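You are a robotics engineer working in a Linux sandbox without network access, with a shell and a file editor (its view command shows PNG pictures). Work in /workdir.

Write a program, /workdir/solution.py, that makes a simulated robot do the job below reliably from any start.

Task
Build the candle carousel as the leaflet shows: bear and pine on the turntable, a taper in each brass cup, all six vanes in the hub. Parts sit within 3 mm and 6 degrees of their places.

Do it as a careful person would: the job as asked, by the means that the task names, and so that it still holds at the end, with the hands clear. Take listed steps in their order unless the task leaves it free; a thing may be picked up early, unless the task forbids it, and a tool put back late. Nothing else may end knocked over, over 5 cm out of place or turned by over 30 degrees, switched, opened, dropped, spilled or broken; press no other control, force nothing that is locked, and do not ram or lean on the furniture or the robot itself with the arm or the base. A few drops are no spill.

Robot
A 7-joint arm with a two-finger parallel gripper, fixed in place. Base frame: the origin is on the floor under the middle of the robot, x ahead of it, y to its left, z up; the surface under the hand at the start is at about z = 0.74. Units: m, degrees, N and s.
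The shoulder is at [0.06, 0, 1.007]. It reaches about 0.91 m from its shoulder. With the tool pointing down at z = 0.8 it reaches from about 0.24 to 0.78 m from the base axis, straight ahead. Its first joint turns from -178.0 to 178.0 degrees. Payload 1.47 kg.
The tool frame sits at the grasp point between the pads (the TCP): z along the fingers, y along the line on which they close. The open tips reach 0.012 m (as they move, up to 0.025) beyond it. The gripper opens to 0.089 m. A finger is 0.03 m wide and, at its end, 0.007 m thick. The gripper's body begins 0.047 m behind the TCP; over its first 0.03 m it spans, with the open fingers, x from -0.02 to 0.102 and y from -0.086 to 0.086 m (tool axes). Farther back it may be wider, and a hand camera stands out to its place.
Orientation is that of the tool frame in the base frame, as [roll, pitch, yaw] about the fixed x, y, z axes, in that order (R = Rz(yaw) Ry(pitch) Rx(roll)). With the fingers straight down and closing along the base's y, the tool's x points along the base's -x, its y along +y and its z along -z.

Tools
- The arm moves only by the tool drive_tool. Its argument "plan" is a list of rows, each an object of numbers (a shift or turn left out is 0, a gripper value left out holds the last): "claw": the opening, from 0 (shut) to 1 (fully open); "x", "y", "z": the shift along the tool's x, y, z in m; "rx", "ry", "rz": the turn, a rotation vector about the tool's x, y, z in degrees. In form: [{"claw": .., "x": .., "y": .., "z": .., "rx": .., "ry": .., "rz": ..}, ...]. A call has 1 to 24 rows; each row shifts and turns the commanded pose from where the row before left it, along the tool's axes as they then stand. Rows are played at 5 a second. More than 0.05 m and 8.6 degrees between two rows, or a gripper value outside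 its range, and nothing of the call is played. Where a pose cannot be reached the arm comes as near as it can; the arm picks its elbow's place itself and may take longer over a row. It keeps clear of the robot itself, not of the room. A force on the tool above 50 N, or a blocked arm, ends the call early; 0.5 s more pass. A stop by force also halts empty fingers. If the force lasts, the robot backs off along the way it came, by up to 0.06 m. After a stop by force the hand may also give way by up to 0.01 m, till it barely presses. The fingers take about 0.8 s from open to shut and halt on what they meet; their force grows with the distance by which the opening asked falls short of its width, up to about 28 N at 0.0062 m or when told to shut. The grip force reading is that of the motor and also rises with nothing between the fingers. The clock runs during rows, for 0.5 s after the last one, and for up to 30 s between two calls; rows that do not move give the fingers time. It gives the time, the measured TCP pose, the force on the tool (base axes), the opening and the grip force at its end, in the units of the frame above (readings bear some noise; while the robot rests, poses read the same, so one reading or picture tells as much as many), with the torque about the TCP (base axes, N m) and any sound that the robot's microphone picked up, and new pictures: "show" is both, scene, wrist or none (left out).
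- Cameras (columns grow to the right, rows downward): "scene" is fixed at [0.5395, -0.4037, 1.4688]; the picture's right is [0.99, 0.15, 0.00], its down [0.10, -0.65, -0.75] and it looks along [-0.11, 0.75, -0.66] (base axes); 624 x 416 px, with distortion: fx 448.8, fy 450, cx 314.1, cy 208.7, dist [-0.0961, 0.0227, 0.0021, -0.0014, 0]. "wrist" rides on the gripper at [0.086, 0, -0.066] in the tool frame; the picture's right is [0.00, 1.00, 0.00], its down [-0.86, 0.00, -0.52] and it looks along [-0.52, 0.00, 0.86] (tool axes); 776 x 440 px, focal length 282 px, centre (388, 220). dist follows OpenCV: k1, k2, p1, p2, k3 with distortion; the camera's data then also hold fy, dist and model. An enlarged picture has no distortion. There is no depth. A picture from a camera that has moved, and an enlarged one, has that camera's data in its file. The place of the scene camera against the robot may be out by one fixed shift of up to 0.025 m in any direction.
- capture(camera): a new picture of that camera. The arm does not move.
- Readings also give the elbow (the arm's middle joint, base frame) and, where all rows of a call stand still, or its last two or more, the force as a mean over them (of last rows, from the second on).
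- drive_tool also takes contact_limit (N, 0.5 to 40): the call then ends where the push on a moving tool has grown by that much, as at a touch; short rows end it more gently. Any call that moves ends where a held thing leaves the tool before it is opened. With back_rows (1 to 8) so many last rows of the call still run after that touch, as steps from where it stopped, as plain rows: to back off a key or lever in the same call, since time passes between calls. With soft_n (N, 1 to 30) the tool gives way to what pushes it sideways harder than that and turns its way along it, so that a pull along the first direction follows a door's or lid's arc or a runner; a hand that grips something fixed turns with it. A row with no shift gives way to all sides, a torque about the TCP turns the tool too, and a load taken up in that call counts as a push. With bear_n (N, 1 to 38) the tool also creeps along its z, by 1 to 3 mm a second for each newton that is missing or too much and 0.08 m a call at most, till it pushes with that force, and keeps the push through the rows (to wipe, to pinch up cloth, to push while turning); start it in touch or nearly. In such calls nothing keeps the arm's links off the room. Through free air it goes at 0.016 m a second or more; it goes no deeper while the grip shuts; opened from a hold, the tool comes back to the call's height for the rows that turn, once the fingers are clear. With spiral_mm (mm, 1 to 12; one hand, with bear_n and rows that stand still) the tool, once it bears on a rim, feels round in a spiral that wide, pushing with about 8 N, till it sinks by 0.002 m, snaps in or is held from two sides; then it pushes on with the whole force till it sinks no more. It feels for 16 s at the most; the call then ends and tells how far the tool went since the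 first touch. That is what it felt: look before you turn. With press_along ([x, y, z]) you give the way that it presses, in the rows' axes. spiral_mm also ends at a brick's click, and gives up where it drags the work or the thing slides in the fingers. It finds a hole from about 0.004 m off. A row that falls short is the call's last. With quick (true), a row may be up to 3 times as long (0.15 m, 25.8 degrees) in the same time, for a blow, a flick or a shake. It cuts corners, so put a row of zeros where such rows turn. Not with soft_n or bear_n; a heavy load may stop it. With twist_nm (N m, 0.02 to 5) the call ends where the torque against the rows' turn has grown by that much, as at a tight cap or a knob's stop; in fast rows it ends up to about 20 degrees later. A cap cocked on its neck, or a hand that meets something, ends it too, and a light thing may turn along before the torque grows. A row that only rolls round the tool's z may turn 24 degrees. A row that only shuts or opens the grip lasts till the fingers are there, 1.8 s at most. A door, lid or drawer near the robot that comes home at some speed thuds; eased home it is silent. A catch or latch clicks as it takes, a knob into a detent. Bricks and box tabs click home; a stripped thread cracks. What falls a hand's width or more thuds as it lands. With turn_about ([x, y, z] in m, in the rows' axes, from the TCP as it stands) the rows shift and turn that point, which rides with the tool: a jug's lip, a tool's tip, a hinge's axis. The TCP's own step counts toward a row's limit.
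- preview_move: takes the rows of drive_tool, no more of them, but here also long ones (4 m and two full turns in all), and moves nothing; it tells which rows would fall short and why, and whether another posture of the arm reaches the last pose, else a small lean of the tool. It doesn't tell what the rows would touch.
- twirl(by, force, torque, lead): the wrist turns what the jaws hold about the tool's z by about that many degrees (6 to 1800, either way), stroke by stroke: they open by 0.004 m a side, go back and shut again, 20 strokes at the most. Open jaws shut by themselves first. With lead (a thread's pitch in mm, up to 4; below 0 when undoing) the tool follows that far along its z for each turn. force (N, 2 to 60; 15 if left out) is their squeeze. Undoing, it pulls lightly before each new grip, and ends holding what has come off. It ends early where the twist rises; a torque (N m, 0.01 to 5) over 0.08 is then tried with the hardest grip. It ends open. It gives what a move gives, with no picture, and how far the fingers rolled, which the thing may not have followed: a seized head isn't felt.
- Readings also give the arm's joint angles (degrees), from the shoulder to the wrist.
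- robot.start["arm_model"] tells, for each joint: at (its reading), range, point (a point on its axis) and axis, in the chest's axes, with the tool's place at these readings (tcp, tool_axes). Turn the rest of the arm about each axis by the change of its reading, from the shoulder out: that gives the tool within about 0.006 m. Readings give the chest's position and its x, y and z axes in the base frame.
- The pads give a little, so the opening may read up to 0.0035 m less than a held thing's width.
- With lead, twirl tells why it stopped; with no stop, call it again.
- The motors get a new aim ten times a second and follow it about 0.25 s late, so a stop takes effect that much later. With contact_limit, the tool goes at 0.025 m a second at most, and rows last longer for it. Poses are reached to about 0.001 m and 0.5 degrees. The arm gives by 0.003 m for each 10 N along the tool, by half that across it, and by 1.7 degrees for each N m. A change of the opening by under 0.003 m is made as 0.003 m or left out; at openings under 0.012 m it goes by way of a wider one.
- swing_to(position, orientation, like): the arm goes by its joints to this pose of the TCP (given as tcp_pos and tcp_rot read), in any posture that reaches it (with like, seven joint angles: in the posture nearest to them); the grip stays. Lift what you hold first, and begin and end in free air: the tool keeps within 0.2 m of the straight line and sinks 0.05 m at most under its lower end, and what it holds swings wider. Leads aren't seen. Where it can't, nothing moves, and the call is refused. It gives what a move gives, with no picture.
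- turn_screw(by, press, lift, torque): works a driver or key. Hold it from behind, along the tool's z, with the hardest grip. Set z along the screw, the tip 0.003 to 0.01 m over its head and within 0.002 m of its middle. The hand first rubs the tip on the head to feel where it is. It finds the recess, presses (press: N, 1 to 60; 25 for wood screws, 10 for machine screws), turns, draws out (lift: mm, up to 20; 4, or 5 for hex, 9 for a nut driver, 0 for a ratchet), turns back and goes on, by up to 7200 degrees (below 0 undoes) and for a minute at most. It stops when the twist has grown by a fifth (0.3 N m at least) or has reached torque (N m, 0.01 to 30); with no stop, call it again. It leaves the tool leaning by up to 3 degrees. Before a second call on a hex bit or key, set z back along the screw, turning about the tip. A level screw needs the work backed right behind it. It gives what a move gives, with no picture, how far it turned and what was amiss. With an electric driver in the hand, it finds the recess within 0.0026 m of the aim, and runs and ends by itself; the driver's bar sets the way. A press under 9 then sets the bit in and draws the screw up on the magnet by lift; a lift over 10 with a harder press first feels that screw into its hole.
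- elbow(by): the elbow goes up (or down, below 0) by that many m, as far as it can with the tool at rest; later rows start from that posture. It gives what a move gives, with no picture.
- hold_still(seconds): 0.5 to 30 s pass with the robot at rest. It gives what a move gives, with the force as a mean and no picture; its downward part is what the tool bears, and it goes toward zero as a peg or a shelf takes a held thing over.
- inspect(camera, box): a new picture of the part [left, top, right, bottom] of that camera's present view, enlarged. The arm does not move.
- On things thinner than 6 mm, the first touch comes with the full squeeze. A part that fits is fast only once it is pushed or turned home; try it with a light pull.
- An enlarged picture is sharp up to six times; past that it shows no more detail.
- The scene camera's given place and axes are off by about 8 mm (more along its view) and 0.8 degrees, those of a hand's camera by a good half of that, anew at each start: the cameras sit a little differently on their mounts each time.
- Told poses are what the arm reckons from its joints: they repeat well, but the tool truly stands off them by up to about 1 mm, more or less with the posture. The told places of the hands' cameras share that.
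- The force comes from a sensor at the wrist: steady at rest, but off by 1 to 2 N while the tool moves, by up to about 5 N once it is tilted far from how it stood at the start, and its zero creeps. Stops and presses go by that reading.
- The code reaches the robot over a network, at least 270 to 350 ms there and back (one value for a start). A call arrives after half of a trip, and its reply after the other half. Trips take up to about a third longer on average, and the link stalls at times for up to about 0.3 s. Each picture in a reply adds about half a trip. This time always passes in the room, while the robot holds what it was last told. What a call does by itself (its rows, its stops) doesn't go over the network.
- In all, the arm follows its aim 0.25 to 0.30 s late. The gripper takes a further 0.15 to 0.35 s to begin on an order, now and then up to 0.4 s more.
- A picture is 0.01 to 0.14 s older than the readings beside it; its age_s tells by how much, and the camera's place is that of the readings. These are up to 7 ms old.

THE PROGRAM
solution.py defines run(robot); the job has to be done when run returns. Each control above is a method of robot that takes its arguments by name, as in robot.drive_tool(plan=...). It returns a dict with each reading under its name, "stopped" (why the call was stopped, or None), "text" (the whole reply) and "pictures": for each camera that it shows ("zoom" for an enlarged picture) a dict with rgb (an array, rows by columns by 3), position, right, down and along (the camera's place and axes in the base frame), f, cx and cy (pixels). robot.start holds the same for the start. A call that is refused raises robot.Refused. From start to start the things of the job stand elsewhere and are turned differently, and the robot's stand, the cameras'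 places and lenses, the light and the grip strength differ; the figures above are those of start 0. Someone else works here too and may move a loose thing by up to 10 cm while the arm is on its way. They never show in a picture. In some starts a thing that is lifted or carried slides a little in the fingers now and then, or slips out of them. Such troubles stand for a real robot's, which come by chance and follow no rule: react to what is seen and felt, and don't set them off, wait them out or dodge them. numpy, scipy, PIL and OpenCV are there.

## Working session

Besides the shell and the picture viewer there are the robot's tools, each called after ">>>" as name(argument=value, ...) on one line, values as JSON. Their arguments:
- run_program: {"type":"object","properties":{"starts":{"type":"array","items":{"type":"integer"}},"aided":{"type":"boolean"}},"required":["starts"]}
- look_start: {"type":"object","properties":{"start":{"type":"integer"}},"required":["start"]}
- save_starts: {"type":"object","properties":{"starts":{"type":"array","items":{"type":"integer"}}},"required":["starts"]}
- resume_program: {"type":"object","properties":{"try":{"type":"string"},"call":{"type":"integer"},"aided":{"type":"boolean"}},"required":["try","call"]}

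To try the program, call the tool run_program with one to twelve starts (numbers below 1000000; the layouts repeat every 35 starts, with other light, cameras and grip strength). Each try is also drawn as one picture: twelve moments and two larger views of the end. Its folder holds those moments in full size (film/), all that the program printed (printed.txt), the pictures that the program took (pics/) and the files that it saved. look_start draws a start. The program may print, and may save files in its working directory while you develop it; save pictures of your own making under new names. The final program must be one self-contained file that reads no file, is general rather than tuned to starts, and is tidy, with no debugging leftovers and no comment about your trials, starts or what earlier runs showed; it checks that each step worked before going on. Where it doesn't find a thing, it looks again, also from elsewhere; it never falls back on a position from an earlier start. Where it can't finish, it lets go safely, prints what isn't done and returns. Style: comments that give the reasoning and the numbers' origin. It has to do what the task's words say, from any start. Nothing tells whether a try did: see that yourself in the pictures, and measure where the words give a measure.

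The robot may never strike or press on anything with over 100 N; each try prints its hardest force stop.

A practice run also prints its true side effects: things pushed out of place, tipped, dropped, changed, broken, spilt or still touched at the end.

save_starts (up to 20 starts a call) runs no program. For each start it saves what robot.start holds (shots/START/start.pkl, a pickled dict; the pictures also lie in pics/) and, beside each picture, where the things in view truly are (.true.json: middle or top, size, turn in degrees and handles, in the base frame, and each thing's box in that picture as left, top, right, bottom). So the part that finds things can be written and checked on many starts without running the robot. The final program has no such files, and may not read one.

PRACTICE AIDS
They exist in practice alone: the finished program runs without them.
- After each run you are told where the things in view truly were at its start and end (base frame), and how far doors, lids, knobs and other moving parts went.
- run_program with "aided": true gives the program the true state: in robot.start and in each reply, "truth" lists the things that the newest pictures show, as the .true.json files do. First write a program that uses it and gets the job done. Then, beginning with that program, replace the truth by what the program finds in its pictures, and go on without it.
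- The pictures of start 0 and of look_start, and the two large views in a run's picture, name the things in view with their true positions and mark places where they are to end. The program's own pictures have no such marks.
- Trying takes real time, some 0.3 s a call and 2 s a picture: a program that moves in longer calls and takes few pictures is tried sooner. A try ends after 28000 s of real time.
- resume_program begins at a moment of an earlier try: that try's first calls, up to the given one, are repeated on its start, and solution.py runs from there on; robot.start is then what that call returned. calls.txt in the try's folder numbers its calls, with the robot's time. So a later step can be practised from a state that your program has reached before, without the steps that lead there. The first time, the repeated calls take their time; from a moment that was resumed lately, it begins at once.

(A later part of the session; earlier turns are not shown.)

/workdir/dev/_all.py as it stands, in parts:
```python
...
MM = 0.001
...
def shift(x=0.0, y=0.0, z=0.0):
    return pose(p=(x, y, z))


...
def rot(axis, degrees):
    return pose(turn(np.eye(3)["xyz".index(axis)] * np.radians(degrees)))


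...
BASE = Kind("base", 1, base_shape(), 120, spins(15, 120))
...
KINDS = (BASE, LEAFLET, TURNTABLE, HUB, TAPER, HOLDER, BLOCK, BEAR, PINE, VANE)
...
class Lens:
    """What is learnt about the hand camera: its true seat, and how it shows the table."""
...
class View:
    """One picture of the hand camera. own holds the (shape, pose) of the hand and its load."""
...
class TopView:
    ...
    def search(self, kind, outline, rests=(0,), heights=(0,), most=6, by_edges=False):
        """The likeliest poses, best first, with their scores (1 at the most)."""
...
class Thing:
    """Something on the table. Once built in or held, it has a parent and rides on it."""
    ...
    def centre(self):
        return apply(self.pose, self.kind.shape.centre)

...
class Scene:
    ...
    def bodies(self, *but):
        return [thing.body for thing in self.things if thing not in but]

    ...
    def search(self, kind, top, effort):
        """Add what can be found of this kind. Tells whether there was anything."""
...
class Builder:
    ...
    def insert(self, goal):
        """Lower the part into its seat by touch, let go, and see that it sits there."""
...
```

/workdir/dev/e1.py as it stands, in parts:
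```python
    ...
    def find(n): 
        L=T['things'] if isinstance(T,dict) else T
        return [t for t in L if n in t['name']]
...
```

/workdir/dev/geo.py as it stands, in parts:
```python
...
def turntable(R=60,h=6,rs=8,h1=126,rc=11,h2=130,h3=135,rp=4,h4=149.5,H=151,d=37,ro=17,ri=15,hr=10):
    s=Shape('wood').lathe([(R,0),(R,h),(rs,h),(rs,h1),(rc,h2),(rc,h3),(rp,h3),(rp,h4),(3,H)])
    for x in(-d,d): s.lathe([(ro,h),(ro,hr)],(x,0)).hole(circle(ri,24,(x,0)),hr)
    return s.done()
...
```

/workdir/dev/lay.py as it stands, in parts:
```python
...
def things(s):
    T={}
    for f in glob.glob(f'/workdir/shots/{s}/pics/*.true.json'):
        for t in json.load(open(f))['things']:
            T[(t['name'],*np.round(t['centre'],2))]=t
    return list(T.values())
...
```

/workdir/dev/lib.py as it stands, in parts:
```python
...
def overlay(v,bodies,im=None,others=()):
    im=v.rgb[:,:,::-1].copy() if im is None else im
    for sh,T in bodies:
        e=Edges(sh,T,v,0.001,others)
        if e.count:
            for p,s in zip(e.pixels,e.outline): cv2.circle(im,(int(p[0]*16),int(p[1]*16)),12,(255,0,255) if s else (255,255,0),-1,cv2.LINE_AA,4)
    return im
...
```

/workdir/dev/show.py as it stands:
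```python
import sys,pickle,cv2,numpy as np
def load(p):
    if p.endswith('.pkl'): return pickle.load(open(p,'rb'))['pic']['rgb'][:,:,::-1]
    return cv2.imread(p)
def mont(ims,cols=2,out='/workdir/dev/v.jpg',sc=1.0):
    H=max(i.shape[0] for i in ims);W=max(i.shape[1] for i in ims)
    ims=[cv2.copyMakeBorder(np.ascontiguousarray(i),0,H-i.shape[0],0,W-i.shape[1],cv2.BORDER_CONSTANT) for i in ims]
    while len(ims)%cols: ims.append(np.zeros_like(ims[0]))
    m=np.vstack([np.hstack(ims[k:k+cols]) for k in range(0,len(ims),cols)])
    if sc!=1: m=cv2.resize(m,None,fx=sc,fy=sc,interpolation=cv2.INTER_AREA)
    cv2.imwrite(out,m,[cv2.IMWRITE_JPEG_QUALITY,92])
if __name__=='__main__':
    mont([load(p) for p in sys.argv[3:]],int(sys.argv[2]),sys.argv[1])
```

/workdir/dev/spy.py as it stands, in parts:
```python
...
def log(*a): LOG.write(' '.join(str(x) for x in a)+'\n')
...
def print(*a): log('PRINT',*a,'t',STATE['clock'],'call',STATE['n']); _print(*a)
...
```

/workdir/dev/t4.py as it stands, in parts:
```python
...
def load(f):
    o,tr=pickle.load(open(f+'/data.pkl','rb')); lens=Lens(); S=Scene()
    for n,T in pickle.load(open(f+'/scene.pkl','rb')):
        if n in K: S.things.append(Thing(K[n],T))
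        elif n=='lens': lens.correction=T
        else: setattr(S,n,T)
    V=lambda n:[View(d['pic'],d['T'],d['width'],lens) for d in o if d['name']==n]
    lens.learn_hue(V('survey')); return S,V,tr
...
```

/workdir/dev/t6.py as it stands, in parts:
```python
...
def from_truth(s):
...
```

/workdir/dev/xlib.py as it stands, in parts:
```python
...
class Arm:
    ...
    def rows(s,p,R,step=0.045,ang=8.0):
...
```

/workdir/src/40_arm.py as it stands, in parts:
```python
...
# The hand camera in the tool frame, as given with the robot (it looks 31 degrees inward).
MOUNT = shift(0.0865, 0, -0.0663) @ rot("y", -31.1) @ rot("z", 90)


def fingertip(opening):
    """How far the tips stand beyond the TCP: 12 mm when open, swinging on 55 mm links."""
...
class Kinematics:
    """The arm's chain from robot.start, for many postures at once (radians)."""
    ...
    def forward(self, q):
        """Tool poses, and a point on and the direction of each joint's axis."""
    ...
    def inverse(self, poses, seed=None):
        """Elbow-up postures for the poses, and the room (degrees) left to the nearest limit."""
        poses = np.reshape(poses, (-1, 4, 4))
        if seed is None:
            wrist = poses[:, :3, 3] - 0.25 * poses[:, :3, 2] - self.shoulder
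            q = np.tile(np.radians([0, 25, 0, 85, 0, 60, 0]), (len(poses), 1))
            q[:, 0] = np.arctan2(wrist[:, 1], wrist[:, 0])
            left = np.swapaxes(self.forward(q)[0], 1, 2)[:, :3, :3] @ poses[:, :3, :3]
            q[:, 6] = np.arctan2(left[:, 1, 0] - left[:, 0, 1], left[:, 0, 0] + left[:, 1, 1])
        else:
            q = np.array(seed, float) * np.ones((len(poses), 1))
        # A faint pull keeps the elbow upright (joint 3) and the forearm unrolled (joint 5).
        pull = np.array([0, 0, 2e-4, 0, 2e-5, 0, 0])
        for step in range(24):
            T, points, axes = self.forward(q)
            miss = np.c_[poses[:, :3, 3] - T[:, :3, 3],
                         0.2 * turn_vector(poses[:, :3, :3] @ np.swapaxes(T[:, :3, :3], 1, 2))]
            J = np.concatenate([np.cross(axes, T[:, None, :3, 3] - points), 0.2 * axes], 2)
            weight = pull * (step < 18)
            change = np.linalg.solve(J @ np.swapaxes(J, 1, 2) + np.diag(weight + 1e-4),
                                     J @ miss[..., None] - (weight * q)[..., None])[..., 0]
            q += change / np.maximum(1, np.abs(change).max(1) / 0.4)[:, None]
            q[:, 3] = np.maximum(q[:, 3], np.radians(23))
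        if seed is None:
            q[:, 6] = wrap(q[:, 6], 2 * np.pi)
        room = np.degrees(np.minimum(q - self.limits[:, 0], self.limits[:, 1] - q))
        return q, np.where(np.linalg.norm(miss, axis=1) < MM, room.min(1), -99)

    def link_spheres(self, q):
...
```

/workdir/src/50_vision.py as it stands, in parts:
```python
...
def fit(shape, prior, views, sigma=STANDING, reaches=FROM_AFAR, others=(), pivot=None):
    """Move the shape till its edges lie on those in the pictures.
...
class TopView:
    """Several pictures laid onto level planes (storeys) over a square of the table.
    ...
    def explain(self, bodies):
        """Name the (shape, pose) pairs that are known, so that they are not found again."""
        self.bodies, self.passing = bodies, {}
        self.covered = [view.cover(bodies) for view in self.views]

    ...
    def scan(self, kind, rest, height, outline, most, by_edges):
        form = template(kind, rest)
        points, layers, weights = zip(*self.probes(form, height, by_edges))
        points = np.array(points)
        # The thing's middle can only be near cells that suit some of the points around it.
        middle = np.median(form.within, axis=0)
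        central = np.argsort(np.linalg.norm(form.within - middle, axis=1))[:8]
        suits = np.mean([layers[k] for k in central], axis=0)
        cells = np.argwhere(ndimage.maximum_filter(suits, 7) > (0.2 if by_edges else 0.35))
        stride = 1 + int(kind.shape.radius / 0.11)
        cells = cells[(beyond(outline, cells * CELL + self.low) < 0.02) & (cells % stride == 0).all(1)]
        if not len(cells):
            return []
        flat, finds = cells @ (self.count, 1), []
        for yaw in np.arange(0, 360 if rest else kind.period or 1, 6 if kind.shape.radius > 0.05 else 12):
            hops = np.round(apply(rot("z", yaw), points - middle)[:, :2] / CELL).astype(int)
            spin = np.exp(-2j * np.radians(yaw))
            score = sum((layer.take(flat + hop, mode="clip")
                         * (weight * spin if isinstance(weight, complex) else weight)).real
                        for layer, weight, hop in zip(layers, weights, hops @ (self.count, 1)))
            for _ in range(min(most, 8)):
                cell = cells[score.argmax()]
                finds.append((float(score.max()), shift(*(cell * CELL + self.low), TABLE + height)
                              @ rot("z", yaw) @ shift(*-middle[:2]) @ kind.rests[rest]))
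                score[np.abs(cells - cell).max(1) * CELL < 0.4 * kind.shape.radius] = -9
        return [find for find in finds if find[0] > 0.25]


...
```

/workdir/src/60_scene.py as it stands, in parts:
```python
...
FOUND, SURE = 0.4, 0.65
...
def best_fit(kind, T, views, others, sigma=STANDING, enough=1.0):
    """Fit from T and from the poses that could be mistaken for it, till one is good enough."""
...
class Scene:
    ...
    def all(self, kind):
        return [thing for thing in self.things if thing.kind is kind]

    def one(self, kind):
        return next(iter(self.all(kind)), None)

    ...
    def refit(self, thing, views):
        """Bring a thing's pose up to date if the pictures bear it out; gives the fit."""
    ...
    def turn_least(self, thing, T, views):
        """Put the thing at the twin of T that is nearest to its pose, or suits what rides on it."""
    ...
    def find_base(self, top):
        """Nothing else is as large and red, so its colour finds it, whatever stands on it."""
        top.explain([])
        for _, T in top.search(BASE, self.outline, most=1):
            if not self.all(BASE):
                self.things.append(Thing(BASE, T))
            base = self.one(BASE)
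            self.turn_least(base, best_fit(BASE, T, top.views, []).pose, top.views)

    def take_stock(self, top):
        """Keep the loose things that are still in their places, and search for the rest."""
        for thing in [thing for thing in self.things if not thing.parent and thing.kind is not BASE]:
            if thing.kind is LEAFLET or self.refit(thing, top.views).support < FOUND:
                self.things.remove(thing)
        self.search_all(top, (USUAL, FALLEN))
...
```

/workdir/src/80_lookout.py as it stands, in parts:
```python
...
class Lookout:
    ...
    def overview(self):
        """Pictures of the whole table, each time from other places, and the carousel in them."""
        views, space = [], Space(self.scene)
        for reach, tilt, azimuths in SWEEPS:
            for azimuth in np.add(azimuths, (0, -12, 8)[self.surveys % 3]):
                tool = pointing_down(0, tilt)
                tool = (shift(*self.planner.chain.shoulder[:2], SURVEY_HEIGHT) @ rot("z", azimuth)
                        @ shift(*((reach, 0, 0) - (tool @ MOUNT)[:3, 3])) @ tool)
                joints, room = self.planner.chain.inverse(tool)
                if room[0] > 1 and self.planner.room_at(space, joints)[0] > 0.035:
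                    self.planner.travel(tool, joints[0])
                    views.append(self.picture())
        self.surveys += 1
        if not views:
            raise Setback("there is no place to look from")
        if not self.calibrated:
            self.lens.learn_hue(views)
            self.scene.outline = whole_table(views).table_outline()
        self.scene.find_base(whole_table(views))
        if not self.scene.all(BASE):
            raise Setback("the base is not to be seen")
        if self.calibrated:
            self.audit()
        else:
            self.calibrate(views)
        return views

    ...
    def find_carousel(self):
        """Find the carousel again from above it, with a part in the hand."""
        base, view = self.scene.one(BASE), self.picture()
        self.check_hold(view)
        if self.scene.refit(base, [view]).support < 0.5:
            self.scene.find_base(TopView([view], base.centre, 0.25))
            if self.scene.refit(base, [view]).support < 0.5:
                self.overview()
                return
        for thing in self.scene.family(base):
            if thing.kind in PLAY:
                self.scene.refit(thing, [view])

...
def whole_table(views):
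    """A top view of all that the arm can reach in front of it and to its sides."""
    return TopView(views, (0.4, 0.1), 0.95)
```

```bash
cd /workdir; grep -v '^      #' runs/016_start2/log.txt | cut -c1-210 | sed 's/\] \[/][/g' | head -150
```

```text
SURVEY t 4.8
    search leaflet effort0 +1 2s ['[585.4, 587.6, 740.0][0.0, 0.0, -60.0]']
  calibrated [2.4, -2.8, 13.2][-0.1, 0.3, -0.3] TRUTH d[-0.9  0.1  0.2] yaw -0 tilt 0/0
    search leaflet effort0 +1 2s ['[594.4, 569.6, 740.0][0.0, 0.0, -60.0]']
    search turntable effort0 +1 3s ['[-55.8, 593.6, 740.1][0.0, 0.0, 110.5]']
    search hub effort0 +1 1s ['[769.3, 23.1, 739.9][-0.0, 0.0, 36.8]']
    search taper effort0 +3 1s ['[624.9, 55.5, 745.4][0.1, 0.2, 2.4]', '[544.6, -20.0, 745.4][0.1, 0.5, 2.0]', '[584.6, 19.0, 745.0][1.0, 0.4, 2.0]']
    search vane holder effort0 +1 3s ['[167.5, 446.9, 739.9][0.0, 0.0, 136.7]']
    search vane holder effort0 +1 3s ['[427.3, 173.5, 739.8][-0.0, 0.0, -45.0]']
    search candle block effort0 +1 1s ['[585.1, 17.8, 739.8][-0.0, 0.0, 43.5]']
    search bear effort0 +1 2s ['[65.5, 644.5, 740.0][0.0, 0.0, 85.0]']
    search pine effort0 +1 1s ['[154.6, 727.5, 739.9][0.0, -0.0, 68.6]']
    search vane effort0 +6 5s ['[131.9, 391.1, 764.4][0.3, 4.7, 136.5]', '[537.1, 230.0, 752.4][-29.8, 8.3, 81.4]', '[221.0, 486.0, 763.9][0.6, 4.4, 136.7]', '[219.9, 580.5, 753.0][-34.8, 8.7, 107.0]', '[40
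  surveyed 30s missing [] strangers 2
STEP turntable t 53.4 call 31
    plan turntable cost 0.0 1.1s grasp [-0.0, 0.0, 161.4][180.0, 0.0, 20.0] w10.0 seat [348.1, 347.1, 767.7][-0.0, -0.0, 135.5]
  study turntable [-55.8, 593.6, 740.1][0.0, 0.0, 110.5]
    refit turntable s0.74 seen3.6/4 moved [ 0.9 -0.3  0.2] 1.6deg  TRUTH d[0.1 0.4 0.9] yaw 1 tilt 0/0 0.1s
    plan turntable cost 0.0 0.3s grasp [-0.0, 0.0, 161.4][180.0, 0.0, 40.0] w10.0 seat [348.1, 347.1, 767.7][-0.0, -0.0, 135.5]
  take
    refit turntable s0.73 seen4.4/5 moved [-0.  -0.   0.1] 0.0deg  TRUTH d[0.  0.4 0.9] yaw 1 tilt 0/0 0.1s
    hold turntable s0.69 seen0.77 vs expected [0.0, -0.0, 0.1][0.2, 0.3, 0.0]  TRUTH d[0.2 0.5 0.4] yaw 1 tilt 0/0
    plan turntable cost 0.0 0.0s grasp [0.4, 0.2, 161.9][179.8, 0.3, 40.0] w9.5 seat [348.1, 347.1, 767.7][-0.0, -0.0, 135.5]
  approach
  find_carousel
    hold turntable s0.72 seen0.75 vs expected [0.0, 0.0, 0.0][-0.1, 0.4, 0.0]  TRUTH d[-0.4 -0.2  0.2] yaw 0 tilt 1/1
    refit base s0.74 seen0.7/1 moved [ 0.  0. -0.] 0.1deg  TRUTH d[-0.9  0.2  0.2] yaw -0 tilt 0/0 0.0s
    hold turntable s0.75 seen0.76 vs expected [0.0, 0.0, 0.0][-0.1, 0.4, 0.0]  TRUTH d[-0.4 -0.1  0.2] yaw 0 tilt 1/1
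    refit base s0.74 seen0.7/1 moved [ 0.   0.1 -0. ] 0.0deg  TRUTH d[-0.8  0.2  0.1] yaw -0 tilt 0/0 0.0s
    hold turntable s0.72 seen0.76 vs expected [0.0, 0.0, 0.1][-0.1, 0.4, 0.1]  TRUTH d[-0.4  0.3  0.6] yaw 0 tilt 0/0
    refit base s0.72 seen1.4/2 moved [ 0.  -0.  -0.1] 0.0deg  TRUTH d[-0.8  0.2  0.1] yaw -0 tilt 0/0 0.1s
  insert
    settled [-0.   0.1  0.1] 0.3deg
  lowered: touched True short [0.8 0.3 1.7]
    refit base s0.78 seen0.7/1 moved [-0.2 -0.1 -0.1] 0.1deg  TRUTH d[-1.   0.1 -0. ] yaw -0 tilt 0/0 0.0s
    refit turntable s0.78 seen0.9/1 moved [0.2 0.1 0.1] 1.1deg misfit 0.3mm 0.1deg TRUTH d[-0.6  0.1  0.1] yaw 0 tilt 0/0 0.0s
  built 3s cpu
STEP bear t 142.2 call 69
    plan bear cost 3.8 1.3s grasp [-17.9, -0.0, 46.6][-180.0, 30.0, -180.0] w8.0 seat [375.5, 319.4, 773.6][-0.1, -0.0, -135.5]
  study bear [65.5, 644.5, 740.0][0.0, 0.0, 85.0]
    refit bear s0.68 seen3.1/4 moved [ 0.2 -0.7  0. ] 0.1deg  TRUTH d[0.  0.5 0. ] yaw -0 tilt 0/0 0.1s
    plan bear cost 3.8 0.5s grasp [-17.9, -0.0, 46.6][-180.0, 30.0, -180.0] w8.0 seat [375.5, 319.4, 773.6][-0.1, -0.0, -135.5]
  take
    refit bear s0.60 seen3.9/5 moved [ 0.1 -0.   0. ] 0.2deg  TRUTH d[0.1 0.5 0. ] yaw 0 tilt 0/0 0.4s
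    refit bear s0.74 seen0.7/1 moved [0.6 1.5 0. ] 0.1deg  TRUTH d[0.7 2.  0.1] yaw 0 tilt 0/0 0.0s
    hold bear s0.68 seen0.46 vs expected [1.2, 0.5, 1.0][0.3, -3.0, -0.4] SLID TRUTH d[ 0.4  2.4 -0.6] yaw 0 tilt 3/0
    plan bear cost 8.4 0.3s grasp [-17.0, -0.5, 48.4][179.5, 27.0, 179.5] w8.0 TABLE [1.9, 543.4, 740.0][0.0, 0.0, -120.0]
  put_down
  NOT built 3s cpu
STEP bear t 185.6 call 91
    plan bear cost 2.4 1.0s grasp [-17.9, -0.0, 46.6][-180.0, 30.0, -180.0] w8.0 seat [375.5, 319.4, 773.6][-0.1, -0.0, -135.5]
  study bear [1.7, 543.2, 740.0][0.0, 0.0, -119.8]
    refit bear s0.63 seen3.1/4 moved [ 0.9  4.1 -0.1] 0.4deg  TRUTH d[-0.2  1.2 -0.1] yaw -0 tilt 0/0 0.4s
    refit bear s0.56 seen3.9/5 moved [0.1 0.  0.1] 0.2deg  TRUTH d[-0.1  1.2 -0. ] yaw -0 tilt 0/0 0.4s
  reconsider bear 0.56->0.56 TRUTH d[-0.1  1.2 -0. ] yaw -0 tilt 0/0 4s
    plan bear cost 2.4 0.9s grasp [-17.9, -0.0, 46.6][-180.0, 30.0, -180.0] w8.0 seat [375.5, 319.4, 773.6][-0.1, -0.0, -135.5]
  take
    refit bear s0.51 seen3.8/6 moved [ 0.1 -0.1  0.1] 0.2deg  TRUTH d[-0.1  1.2  0.1] yaw -1 tilt 0/0 0.4s
    hold bear s0.44 seen0.48 vs expected [-0.6, -0.9, 2.0][0.4, -3.2, -0.7] SLID TRUTH d[-1.5 -1.8  0.3] yaw -0 tilt 3/0
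    plan bear cost 1.8 0.1s grasp [-18.9, 0.9, 48.1][179.2, 26.8, 179.2] w8.0 seat [375.5, 319.4, 773.6][-0.1, -0.0, -135.5]
  approach
  find_carousel
    hold bear s0.48 seen0.48 vs expected [-0.1, 0.0, -0.0][-0.1, -0.3, 0.0]  TRUTH d[-1.7 -1.3  0.1] yaw 1 tilt 0/3
    refit base s0.79 seen0.6/1 moved [ 0.1 -0.1  0. ] 0.1deg  TRUTH d[-0.9 -0.   0. ] yaw -0 tilt 0/0 0.0s
    refit turntable s0.67 seen0.9/1 moved [-0.2  0.  -0.1] 0.3deg misfit 0.2mm 0.1deg TRUTH d[-0.9  0.2  0. ] yaw 1 tilt 0/0 0.0s
    hold bear s0.48 seen0.51 vs expected [-0.1, 0.1, -0.1][-0.2, -0.4, 0.0]  TRUTH d[-2.7 -1.4 -0.8] yaw 1 tilt 0/3
    refit turntable s0.71 seen0.9/1 moved [ 0.  -0.1 -0. ] 0.6deg misfit 0.1mm 0.1deg TRUTH d[-0.9  0.2 -0. ] yaw 0 tilt 0/0 0.0s
    hold bear s0.62 seen0.46 vs expected [-0.9, -0.3, -0.8][-0.6, 0.9, 0.6] SLID TRUTH d[-2.  -0.8 -0.3] yaw -0 tilt 2/4
    refit turntable s0.68 seen1.8/2 moved [0.  0.  0.1] 0.1deg misfit 0.2mm 0.1deg TRUTH d[-0.8  0.2  0.1] yaw 0 tilt 0/0 0.1s
    hold bear s0.52 seen0.47 vs expected [0.1, -0.0, 0.1][0.1, 0.3, 0.0]  TRUTH d[-2.4 -0.8 -0.5] yaw -0 tilt 1/2
    refit turntable s0.67 seen2.7/3 moved [0.1 0.1 0.1] 0.3deg misfit 0.4mm 0.2deg TRUTH d[-0.5  0.3  0.2] yaw 0 tilt 0/0 0.1s
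    hold bear s0.52 seen0.52 vs expected [-0.0, -0.0, -0.1][0.0, 0.1, -0.1]  TRUTH d[-2.5 -0.4 -0.4] yaw 0 tilt 0/2
    refit turntable s0.67 seen3.5/4 moved [0.1 0.1 0. ] 0.3deg misfit 0.5mm 0.2deg TRUTH d[-0.4  0.4  0.2] yaw 1 tilt 0/0 0.1s
  insert
    settled [-0.2 -0.3  0.7] 0.3deg
  lowered: touched False short [-0.6  0.8  1.6]
    refit turntable s0.73 seen0.7/1 moved [-0.2 -0.4  0. ] 2.8deg misfit 0.3mm 0.2deg TRUTH d[-0.7  0.   0.3] yaw -1 tilt 0/0 0.1s
    refit bear s0.41 seen0.6/1 moved [ 0.3 -0.2 -0.1] 2.9deg misfit 0.4mm 2.9deg TRUTH d[-1.5 -0.3 -0.3] yaw 1 tilt 0/0 0.0s
  study bear [377.1, 320.4, 773.7][0.0, 0.1, -135.4]
    refit bear s0.63 seen3.0/4 moved [ 0.3  0.6 -0.1] 0.5deg misfit 0.8mm 3.4deg TRUTH d[-1.2  0.4 -0.4] yaw 0 tilt 0/0 0.1s
    refit bear s0.60 seen3.8/5 moved [ 0.1  0.1 -0.1] 0.2deg misfit 1.0mm 3.5deg TRUTH d[-1.1  0.5 -0.5] yaw -0 tilt 0/0 0.1s
    refit base s0.68 seen1.8/5 moved [-0.1  0.1  0.1] 0.0deg  TRUTH d[-1.   0.1  0.1] yaw -0 tilt 0/0 0.1s
    refit vane holder s0.79 seen1.5/5 moved [ 0.1 -0.2 -0. ] 0.0deg  TRUTH d[-0.6  0.3 -0.3] yaw -0 tilt 0/0 0.1s
  built 10s cpu
STEP pine t 265.4 call 140
    plan pine cost 1.2 1.1s grasp [-18.1, -0.0, 44.6][-180.0, 40.0, -180.0] w8.0 seat [319.3, 373.4, 773.9][-0.0, -0.2, -132.6]
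  study pine [154.6, 727.5, 739.9][0.0, -0.0, 68.6]
    refit pine s0.72 seen2.8/4 moved [ 0.3 -0.  -0.4] 0.2deg  TRUTH d[-0.1  0.5 -0.5] yaw 0 tilt 0/0 0.1s
    refit vane s0.76 seen1.4/4 moved [ 0.6 -0.3 -0.7] 0.3deg  TRUTH d[-0.   0.8  0.1] yaw -0 tilt 36/33 0.0s
    plan pine cost 1.4 0.4s grasp [-18.1, -0.0, 44.6][-180.0, 40.0, -180.0] w8.0 seat [319.3, 373.4, 773.9][-0.0, -0.2, -132.6]
  take
    refit pine s0.68 seen3.7/5 moved [ 0.  -0.  -0.1] 0.1deg  TRUTH d[-0.   0.4 -0.7] yaw 1 tilt 0/0 0.1s
    hold pine s0.46 seen0.61 vs expected [0.7, 0.1, -0.1][-0.5, -4.0, 0.2] SLID TRUTH d[1.1 0.8 0.1] yaw 0 tilt 4/0
    plan pine cost 0.3 0.1s grasp [-17.6, -0.1, 44.4][-179.4, 36.0, -179.8] w8.0 seat [319.3, 373.4, 773.9][-0.0, -0.2, -132.6]
  approach
  find_carousel
    hold pine s0.41 seen0.51 vs expected [0.4, -0.5, -1.2][2.1, 0.3, 0.3] SLID TRUTH d[0.5 0.3 0.7] yaw -1 tilt 1/4
    refit base s0.80 seen0.6/1 moved [ 0.4 -0.7  0. ] 0.1deg  TRUTH d[-0.6 -0.6  0.1] yaw -1 tilt 0/0 0.0s
    refit turntable s0.78 seen0.7/1 moved [-0.1  0.1 -0.2] 0.6deg misfit 0.1mm 0.0deg TRUTH d[-0.7 -0.6  0.1] yaw -0 tilt 0/0 0.0s
    hold pine s0.42 seen0.52 vs expected [0.1, -0.0, 0.1][-0.0, 0.2, 0.0]  TRUTH d[0.6 0.3 0.5] yaw -1 tilt 1/4
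    refit turntable s0.79 seen0.7/1 moved [ 0.  0. -0.] 0.0deg misfit 0.1mm 0.0deg TRUTH d[-0.6 -0.6  0.1] yaw -0 tilt 0/0 0.0s
    hold pine s0.42 seen0.52 vs expected [0.1, 0.0, 0.1][-0.1, 0.2, 0.0]  TRUTH d[0.4 0.5 0.9] yaw -1 tilt 0/4
    refit turntable s0.73 seen1.5/2 moved [0.  0.1 0.1] 0.2deg misfit 0.2mm 0.0deg TRUTH d[-0.6 -0.6  0.2] yaw 0 tilt 0/0 0.1s
PRINT Setback: the pine does not sit in the fingers as it should. t 318.2 call 167
    plan pine cost 9.1 0.3s grasp [-16.5, 0.4, 43.8][178.9, 36.5, -179.3] w8.0 TABLE [-20.0, 540.2, 740.0][0.0, 0.0, 0.0]
  put_down
PRINT Setback: the arm fell short: stopped in row 9: the arm was blocked (arm near the robot's body); the commanded pose is now the measured one. t 326.7 call 172
    plan pine cost 9.1 0.3s grasp [-16.5, 0.4, 43.8][178.9, 36.5, -179.3] w8.0 TABLE [-20.0, 540.2, 740.0][0.0, 0.0, 0.0]
  put_down
PRINT Setback: the arm fell short: stopped in row 3: the arm was blocked (arm near the robot's body); the commanded pose is now the measured one. t 342.3 call 179
SURVEY t 349.3
  AUDIT
    refit base s0.06 seen2.4/3 moved [ 0.8 -0.2 -0. ] 0.3deg  TRUTH d[-387.3  593.5    0.5] yaw 45 tilt 0/0 1.1s
PRINT Setback: the base is not where it was. t 385.3 call 209
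SURVEY t 391.6
  AUDIT
    refit base s0.09 seen2.5/3 moved [0.4 0.8 0. ] 0.2deg  TRUTH d[-640.8  310.3    0.5] yaw 48 tilt 0/0 1.1s
PRINT Setback: the base is not where it was. t 438.6 call 239
SURVEY t 443.6
  AUDIT
    refit base s0.08 seen2.4/3 moved [0.7 0.4 0. ] 0.4deg  TRUTH d[-630.   355.8    0.5] yaw -49 tilt 0/0 1.1s
PRINT Setback: the base is not where it was. t 487.6 call 269
SURVEY t 495.6
  AUDIT
    refit base s0.06 seen2.4/3 moved [ 1.1 -0.5  0. ] 0.3deg  TRUTH d[-361.   621.7    0.5] yaw -41 tilt 0/0 1.1s
PRINT Setback: the base is not where it was. t 536.4 call 299
SURVEY t 542.9
  AUDIT
PRINT Setback: the arm fell short: stopped in row 11: the arm was blocked (arm near the robot's body); the commanded pose is now the measured one. t 576.1 call 323
PRINT Not built in: pine, taper, hub, vane. t 582.5 call 326
```

```bash
cd /workdir && ls runs/016_start2/pics | head -5; ls runs/016_start2/pics | wc -l; grep -E '^      #(16[5-9]|17[0-9]|18[0-2]|31[89]|32[0-3]) ' runs/016_start2/log.txt | cut -c7-250; grep -c REFUSED runs/016_start2/log.txt;  grep REFUSED runs/016_start2/log.txt | cut -c1-300 | head -8
```

```text
000_scene.json
000_scene.png
000_wrist.json
000_wrist.png
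006_zoom.json
244
#165 drive t316.1 n12 [0.3175, 0.3977, 0.8845] [178.9, 36.3, 48.7] w0.008 F[-0.6, 0.0, -0.9] q[55, 36, 1, 80, 3, 100, 6] ''
#166 inspect [0, 0, 776, 440]
#167 hold_ t318.2 n0 [0.3175, 0.3978, 0.8846] [178.9, 36.3, 48.7] w0.008 F[-0.4, 0.0, -1.0] q[55, 36, 1, 80, 3, 100, 6] ''
#168 swing t320.1 n0 [0.3173, 0.3982, 0.9905] [178.9, 36.3, 48.7] w0.008 F[-1.0, -0.8, -1.1] q[54, 34, 2, 67, 3, 116, 7] ''
#169 swing t321.8 n0 [0.1726, 0.4918, 0.9767] [177.5, 30.0, 111.3] w0.008 F[-0.6, -0.5, -0.6] q[84, 29, 1, 77, -16, 101, -26] ''
#170 swing t323.6 n0 [-0.0366, 0.5407, 0.9901] [178.6, 36.7, -179.5] w0.008 F[-0.5, -1.0, 0.6] q[113, 24, 2, 86, -34, 86, -59] ''
#171 swing_to REFUSED it found no way there; nothing moved
#172 drive t326.7 n11 [-0.037, 0.5467, 0.8939] [178.9, 36.6, -179.5] w0.008 F[-0.2, -1.2, -0.9] q[109, 30, 6, 92, -38, 77, -52] ''
#173 swing_to REFUSED it found no way there; nothing moved
#174 drive t330.5 n11 [-0.036, 0.5413, 0.8472] [178.8, 36.5, -179.8] w0.008 F[-0.6, -0.8, 0.6] q[108, 33, 6, 96, -39, 72, -48] ''
#175 swing_to REFUSED it found no way there; nothing moved
#176 drive t334.0 n11 [-0.0367, 0.5396, 0.8335] [178.8, 36.5, -179.7] w0.008 F[-0.1, -0.8, 0.4] q[108, 34, 6, 96, -40, 71, -47] ''
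#177 drive t339.3 n22 [-0.0356, 0.5404, 0.7854] [178.8, 36.4, -179.8] w0.008 F[-0.6, -0.9, 0.9] q[108, 39, 6, 96, -41, 66, -44] ''
#178 drive t341.0 n2 [-0.0356, 0.5404, 0.7854] [178.8, 36.4, -179.8] w0.0161 F[-0.5, -1.0, 0.7] q[108, 39, 6, 96, -41, 66, -44] ''
#179 drive t342.3 n7 [-0.0382, 0.5399, 0.7889] [178.7, 36.4, -179.8] w0.0161 F[-0.9, -0.3, 1.1] q[108, 38, 6, 96, -41, 67, -44] ''
#180 swing_to REFUSED it found no way there; nothing moved
#181 drive t346.1 n11 [-0.0368, 0.5394, 0.8045] [178.8, 36.4, 179.7] w0.0161 F[-0.5, -0.7, 0.6] q[108, 37, 6, 96, -41, 69, -44] ''
#182 swing t348.0 n0 [-0.0198, 0.443, 1.1005] [179.8, -0.1, 143.8] w0.0161 F[0.2, -0.7, -0.5] q[96, -5, 4, 101, 0, 84, -44] ''
#318 swing t565.8 n0 [0.3152, 0.6397, 1.0857] [-180.0, -35.0, 67.9] w0.0199 F[-0.3, -1.0, 0.6] q[69, 17, -1, 91, 0, 38, 1] ''
#319 inspect [0, 0, 776, 440]
#320 swing t569.0 n0 [-0.0932, 0.6702, 1.0862] [-179.9, -34.9, 102.9] w0.0199 F[0.3, -0.7, 0.1] q[100, 17, 3, 91, -1, 38, 1] ''
#321 inspect [0, 0, 776, 440]
#322 swing_to REFUSED it found no way there; nothing moved
#323 drive t576.1 n11 [-0.2457, 0.6001, 1.0798] [-179.8, -12.4, 117.1] w0.0199 F[-0.9, -0.9, -0.3] q[102, 35, 26, 56, -16, 79, 7] ''
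14
      #33 swing_to REFUSED it found no way there; nothing moved
      #35 swing_to REFUSED it found no way there; nothing moved
      #39 swing_to REFUSED it found no way there; nothing moved
      #171 swing_to REFUSED it found no way there; nothing moved
      #173 swing_to REFUSED it found no way there; nothing moved
      #175 swing_to REFUSED it found no way there; nothing moved
      #180 swing_to REFUSED it found no way there; nothing moved
      #232 swing_to REFUSED it found no way there; nothing moved
```

```bash
cd /workdir && ls runs/016_start2/film; grep -E '^      #(3[1-9]|40|23[0-3]) ' runs/016_start2/log.txt | cut -c7-200; grep -A1 REFUSED runs/016_start2/log.txt | grep drive | cut -c7-140 | tail -7; python3 -c "
from PIL import Image; im=Image.open('runs/016_start2/film.png'); print(im.size)"
```

```text
00_0s.png
01_24s.png
02_79s.png
03_104s.png
04_134s.png
05_170s.png
06_203s.png
07_259s.png
08_324s.png
09_400s.png
10_493s.png
11_583s.png
#31 inspect [260, 0, 772, 291]
#32 swing t79.4 n0 [0.2357, 0.5616, 0.9616] [-179.9, -0.1, -56.9] w0.0196 F[-0.2, 0.2, 0.1] q[73, 23, -1, 87, 0, 70, 130] ''
#33 swing_to REFUSED it found no way there; nothing moved
#34 drive t83.0 n11 [-0.1277, 0.618, 0.9434] [180.0, -10.2, -18.9] w0.0196 F[0.2, -0.3, -0.1] q[105, 46, 10, 53, -15, 88, 132] ''
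#35 swing_to REFUSED it found no way there; nothing moved
#36 drive t86.5 n11 [-0.127, 0.6181, 0.9257] [180.0, -10.1, -19.0] w0.0196 F[0.1, -0.3, 0.2] q[105, 46, 10, 57, -15, 85, 133] ''
#37 inspect [0, 0, 776, 440]
#38 inspect [213, 3, 550, 195]
#39 swing_to REFUSED it found no way there; nothing moved
#40 drive t91.1 n11 [-0.1267, 0.619, 0.9432] [180.0, -10.1, -19.0] w0.0196 F[0.2, 0.1, 0.2] q[105, 46, 10, 53, -14, 88, 132] ''
#230 swing t420.9 n0 [-0.0937, 0.6698, 1.0862] [180.0, -35.0, 102.7] w0.0199 F[0.1, -0.7, 0.3] q[100, 16, 3, 91, -2, 38, 1] ''
#231 inspect [0, 0, 776, 440]
#232 swing_to REFUSED it found no way there; nothing moved
#233 drive t428.0 n11 [-0.2547, 0.588, 1.0793] [-179.9, -9.9, 118.1] w0.0199 F[-0.7, 0.0, -0.1] q[104, 37, 27, 52, -17, 84, 7] ''
#233 drive t428.0 n11 [-0.2547, 0.588, 1.0793] [-179.9, -9.9, 118.1] w0.0199 F[-0.7, 0.0, -0.1] q[104, 37, 27, 52, -17, 84, 7] ''
#236 drive t435.2 n22 [-0.276, 0.5145, 1.0413] [-179.9, 9.8, -151.7] w0.0199 F[-0.3, -0.8, 0.3] q[101, 38, 46, 60, -36, 94, -69] ''
#263 drive t479.7 n11 [-0.213, 0.5604, 1.0378] [-179.9, -30.0, 115.9] w0.0199 F[-0.1, -0.8, -0.5] q[98, 8, 18, 108, -4, 35, 3] ''
#268 drive t487.6 n11 [-0.3585, 0.5593, 1.0261] [179.7, -29.9, 116.0] w0.0199 F[0.0, -0.1, 0.0] q[99, 28, 38, 86, -34, 45, 32] ''
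#271 drive t493.5 n11 [-0.2104, 0.3601, 1.1008] [179.9, 0.1, 95.2] w0.0199 F[-0.4, -0.8, -0.1] q[33, 23, 110, 100, -21, 89, 49] ''
#323 drive t576.1 n11 [-0.2457, 0.6001, 1.0798] [-179.8, -12.4, 117.1] w0.0199 F[-0.9, -0.9, -0.3] q[102, 35, 26, 56, -16, 79, 7] ''
#325 drive t581.2 n11 [-0.144, 0.4021, 1.0982] [-179.9, -0.4, 110.4] w0.0199 F[-0.4, -0.6, -0.4] q[19, 20, 112, 101, -19, 87, 22] ''
(1280, 1000)
```

View /workdir/runs/016_start2/film.png

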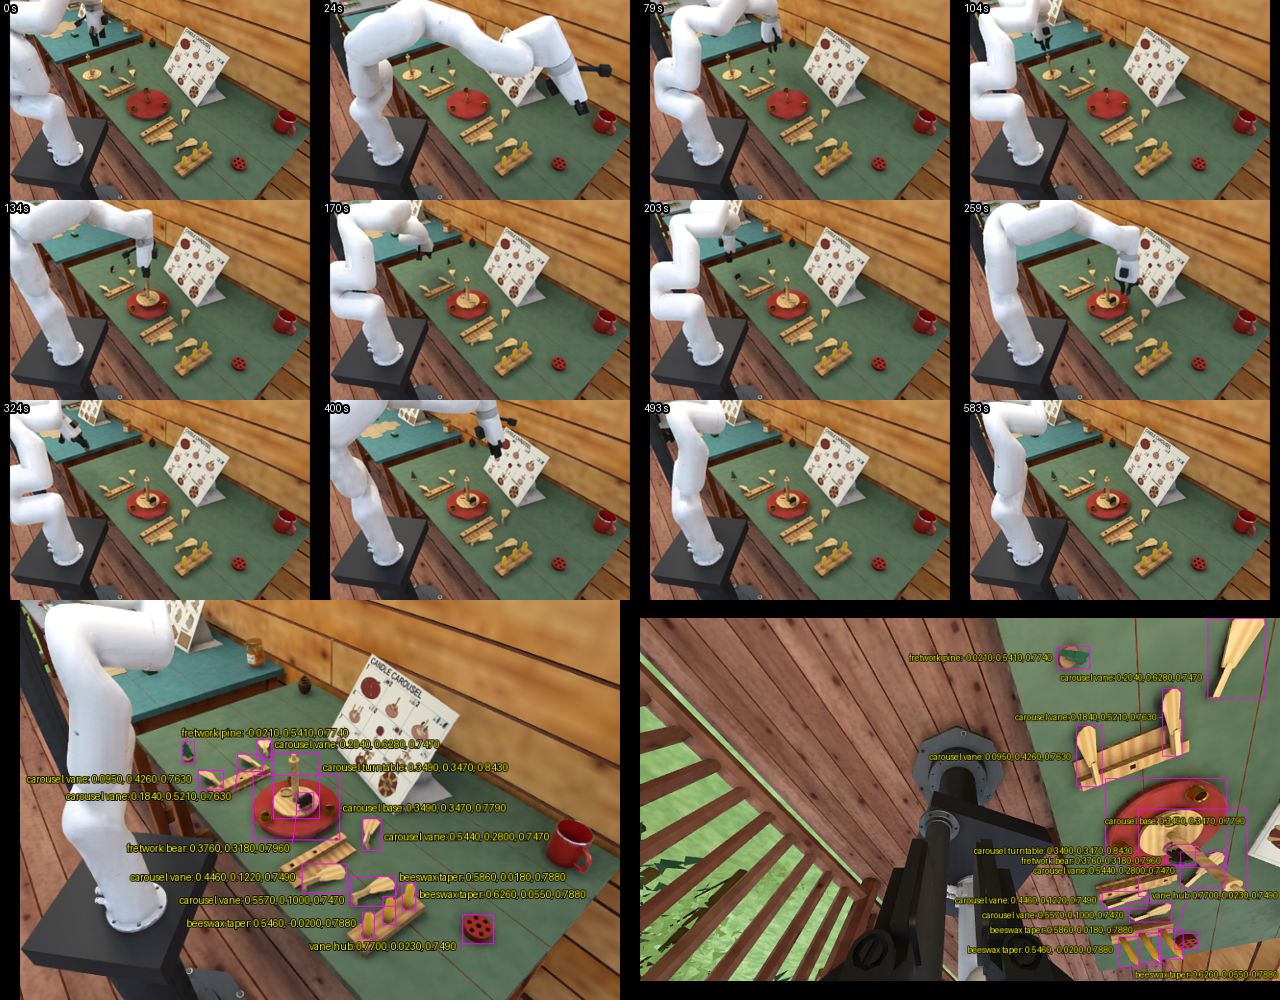

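```bash
cd /workdir/dev && cat > ov.py <<'EOF'
# ov.py run cols n1 n2 ... -> v.jpg overlay of the program's model on its pictures
from lib import *
K={k.name:k for k in KINDS}
def shots(run): return {s['n']:s for s in pickle.load(open(f'/workdir/runs/{run}/shots.pkl','rb'))}
def view_of(run,s):
    lens=Lens(); lens.correction=s['lens']; lens.table_hue=s['hue']; T=s['told']
    rgb=cv2.imread(f"/workdir/runs/{run}/pics/{s['n']:03d}_zoom.png")[:,:,::-1].copy()
    return View(dict(rgb=rgb,f=s['f'],cx=s['centre'][0]+.5,cy=s['centre'][1]+.5,right=T[:3,0],down=T[:3,1],along=T[:3,2],position=T[:3,3]),s['tool'],s['opening'],lens)
def scene_of(s):
    S=Scene(); S.things=[Thing(K[n],T) for n,T,_ in s['things']]; S.outline=s['outline']; S.strangers=s['strangers']; return S
if __name__=='__main__':
    run=sys.argv[1]; A=shots(run); ims=[]; cols=int(sys.argv[2])
    for n in sys.argv[3:]:
        raw=n.endswith('r'); s=A[int(n.strip('r'))]; v=view_of(run,s); B=scene_of(s).bodies()
        if s['load']: B.append((K[s['load'][0]].shape,s['tool']@s['load'][2]))
        im=v.rgb[:,:,::-1].copy()
        if not raw:
            for b in B: overlay(v,[b],im,[x for x in B if x is not b])
        ims.append(im if cols<=2 else cv2.resize(im,None,fx=2/cols,fy=2/cols,interpolation=cv2.INTER_AREA))
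    mont(ims,cols,'v.jpg')
EOF
cat > /tmp/d.py <<'EOF'
import sys; sys.path.insert(0,'/workdir/dev')
from t6 import *
import re
st=pickle.load(open(f'/workdir/shots/2/start.pkl','rb')); C=Kinematics(st)
L=open('/workdir/runs/016_start2/log.txt').read().split('\n'); rows=[]
for i,l in enumerate(L):
    m=re.search(r'#(\d+) (\w+) .* q(\[.*?\])',l)
    if m:
        q=np.radians(eval(m[3])); p=C.forward(q[None])[1][0]; path=np.vstack([np.linspace(p[a],p[b],10) for a,b in((1,3),(3,5))])
        d=np.linalg.norm(path[:,:2]-(-.10,.14),axis=1).min()
        if d<.15: rows.append(f"{m[1]}{m[2][0]}{'B' if 'blocked' in L[i+1] else ''}{'R' if 'REFUSED' in L[i+1] else ''}:{d*1e3:.0f}")
print(' '.join(rows)); print(C.points,C.axes)
m=0
for s in range(35):
    S=from_truth(s); m=max((np.degrees(np.arctan2(t.centre[1],t.centre[0]-.06)),t.kind.name) for t in S.things); print(s,round(m[0]),m[1][:3],end='; ')
EOF
python3 /tmp/d.py; grep -B3 'hold bear\|hold pine' ../runs/016_start2/log.txt | grep inspect | cut -c7- | tr '\n' ' '
```

```text
4s:132 34dR:112 36d:112 40d:112 41s:147 42s:146 45d:146 46s:146 47s:136 49d:136 50d:138 51d:138 52d:134 54s:136 74s:144 77d:144 93s:114 99s:144 101d:144 170sR:91 172dB:101 174dR:104 176d:104 177d:105 178d:105 179dB:105 181d:105 182s:132 183d:132 204s:146 206s:110 212s:104 230s:129 233d:101 236d:98 240s:124 241d:127 242s:130 263d:95 265s:128 268d:91 271d:102 272d:102 273s:116 294s:118 298s:150 300s:149 301d:149 302s:107 320s:129 323dB:108 325d:129 326d:134
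[[ 0.1  0.   1. ]
 [ 0.1  0.   1. ]
 [ 0.1 -0.   1.3]
 [ 0.1  0.   1.3]
 [ 0.1  0.4  1.3]
 [ 0.1  0.4  1.3]
 [ 0.1  0.5  1.2]] [[ 0.   0.   1. ]
 [-1.   0.1  0. ]
 [-0.  -0.1  1. ]
 [-1.   0.1 -0. ]
 [ 0.1  1.  -0.2]
 [-1.   0.1 -0. ]
 [ 0.   0.  -1. ]]
0 95 tur; 1 90 tur; 2 101 tur; 3 83 tur; 4 66 tur; 5 83 tur; 6 87 van; 7 93 tur; 8 95 tur; 9 95 tur; 10 84 tur; 11 93 tur; 12 85 tur; 13 89 tur; 14 84 van; 15 101 tur; 16 75 bea; 17 99 van; 18 86 tur; 19 94 tur; 20 45 tur; 21 97 tur; 22 78 tur; 23 89 tur; 24 87 tur; 25 90 van; 26 87 tur; 27 99 tur; 28 95 tur; 29 94 tur; 30 60 tur; 31 101 tur; 32 89 tur; 33 86 tur; 34 97 bea; #85 inspect [248, 216, 509, 364] #109 inspect [248, 216, 509, 365] #113 inspect [0, 0, 776, 440] #114 inspect [0, 0, 748, 424] #116 inspect [0, 0, 748, 424] #118 inspect [0, 0, 700, 397] #120 inspect [31, 75, 601, 399] #158 inspect [169, 202, 588, 440] #161 inspect [0, 0, 776, 440] #162 inspect [0, 0, 776, 440] #164 inspect [0, 0, 776, 440] 
```

```bash
cd /workdir && python3 - <<'EOF'
def sub(f,a,b,n=1):
    s=open(f).read(); assert s.count(a)==n,(f,a,s.count(a))
    open(f,'w').write(s.replace(a,b))
f='src/40_arm.py'
sub(f,'''MOUNT = shift(0.0865, 0, -0.0663) @ rot("y", -31.1) @ rot("z", 90)
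''','''MOUNT = shift(0.0865, 0, -0.0663) @ rot("y", -31.1) @ rot("z", 90)
# The mast of the robot's stand, from the shoulder; the arm's links stop 0.11 m short of it.
MAST, MAST_GAP = np.array([-0.16, 0.14]), 0.11
''')
sub(f,'''        # A faint pull keeps the elbow upright (joint 3) and the forearm unrolled (joint 5).
        pull = np.array([0, 0, 2e-4, 0, 2e-5, 0, 0])
''','''        # A faint pull keeps the elbow upright (joint 3) and the forearm unrolled (joint 5), and a
        # stronger one keeps joint 1 from turning the upper arm towards the mast.
        pull, farthest = np.array([0, 0, 2e-4, 0, 2e-5, 0, 0]), np.radians(95) * np.eye(7)[0]
''')
sub(f,'''            weight = pull * (step < 18)
            change = np.linalg.solve(J @ np.swapaxes(J, 1, 2) + np.diag(weight + 1e-4),
                                     J @ miss[..., None] - (weight * q)[..., None])[..., 0]
''','''            weight = (pull + 1e-3 * (q > farthest) * (farthest > 0)) * (step < 18)
            change = np.linalg.solve(J @ np.swapaxes(J, 1, 2) + (weight + 1e-4)[:, None] * np.eye(7),
                                     J @ miss[..., None] - (weight * (q - farthest))[..., None])[..., 0]
''')
sub(f,'''        room = np.degrees(np.minimum(q - self.limits[:, 0], self.limits[:, 1] - q))
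        return q, np.where(np.linalg.norm(miss, axis=1) < MM, room.min(1), -99)
''','''        room = np.degrees(np.minimum(q - self.limits[:, 0], self.limits[:, 1] - q)).min(1)
        links = np.concatenate([np.linspace(points[:, j], points[:, j + 2], 8) for j in (1, 3)])
        apart = np.linalg.norm(links[..., :2] - self.shoulder[:2] - MAST, axis=2).min(0)
        room = np.minimum(room, (apart - MAST_GAP) / (2 * MM))
        return q, np.where(np.linalg.norm(miss, axis=1) < MM, room, -99)
''')
sub(f,'''"""Elbow-up postures for the poses, and the room (degrees) left to the nearest limit."""''','''"""Elbow-up postures for the poses, and the room left to the nearest limit (degrees;
        2 mm from the mast count as one)."""''')
f='src/50_vision.py'
sub(f,'''        cells = np.argwhere(ndimage.maximum_filter(suits, 7) > (0.2 if by_edges else 0.35))
''','''        # The base's middle may be hidden by the turntable.
        suits = ndimage.maximum_filter(suits, 65 if kind is BASE else 7)
        cells = np.argwhere(suits > (0.2 if by_edges else 0.35))
''')
sub(f,"return [find for find in finds if find[0] > 0.25]","return [find for find in finds if find[0] > (0.1 if kind is BASE else 0.25)]")
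f='src/60_scene.py'
sub(f,'''        """Nothing else is as large and red, so its colour finds it, whatever stands on it."""
        top.explain([])
        for _, T in top.search(BASE, self.outline, most=1):
            if not self.all(BASE):
                self.things.append(Thing(BASE, T))
            base = self.one(BASE)
            self.turn_least(base, best_fit(BASE, T, top.views, []).pose, top.views)
''','''        """Nothing else is as large and red, so its colour finds it, whatever stands on it.
        Tells whether it did."""
        top.explain([])
        guesses = [base.pose for base in self.all(BASE)] + [T for _, T in top.search(BASE, self.outline, most=3)]
        found = max((best_fit(BASE, T, top.views, []) for T in guesses), key=merit, default=None)
        # The camera's seat is not yet known at the first look, which spoils the fit.
        if not found or (self.all(BASE) and found.support < FOUND - 0.1):
            return False
        if not self.all(BASE):
            self.things.append(Thing(BASE, found.pose))
        self.turn_least(self.one(BASE), found.pose, top.views)
        return True
''')
f='src/80_lookout.py'
sub(f,'''        self.scene.find_base(whole_table(views))
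        if not self.scene.all(BASE):
''','''        if not self.scene.find_base(whole_table(views)):
''')
sub(f,'''        if self.scene.refit(base, [view]).support < 0.5:
            self.scene.find_base(TopView([view], base.centre, 0.25))
            if self.scene.refit(base, [view]).support < 0.5:
                self.overview()
                return
''','''        if self.scene.refit(base, [view]).support < 0.5:
            self.scene.find_base(TopView([view], base.centre, 0.25))
            if self.scene.refit(base, [view]).support < 0.5:
                self.overview()
                return
''')
EOF
cd dev && python3 ov.py 016_start2 2 85 109 158 164
```

```text
[ WARN:0@0.440] global loadsave.cpp:275 findDecoder imread_('/workdir/runs/016_start2/pics/085_zoom.png'): can't open/read file: check file path/integrity
Traceback (most recent call last):
  File "/workdir/dev/ov.py", line 14, in <module>
    raw=n.endswith('r'); s=A[int(n.strip('r'))]; v=view_of(run,s); B=scene_of(s).bodies()
                                                   ~~~~~~~^^^^^^^
  File "/workdir/dev/ov.py", line 7, in view_of
    rgb=cv2.imread(f"/workdir/runs/{run}/pics/{s['n']:03d}_zoom.png")[:,:,::-1].copy()
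        ~~~~~~~~~~~~~~~~~~~~~~~~~~~~~~~~~~~~~~~~~~~~~~~~~~~~~~~~~~~~~^^^^^^^^^^
TypeError: 'NoneType' object is not subscriptable
```

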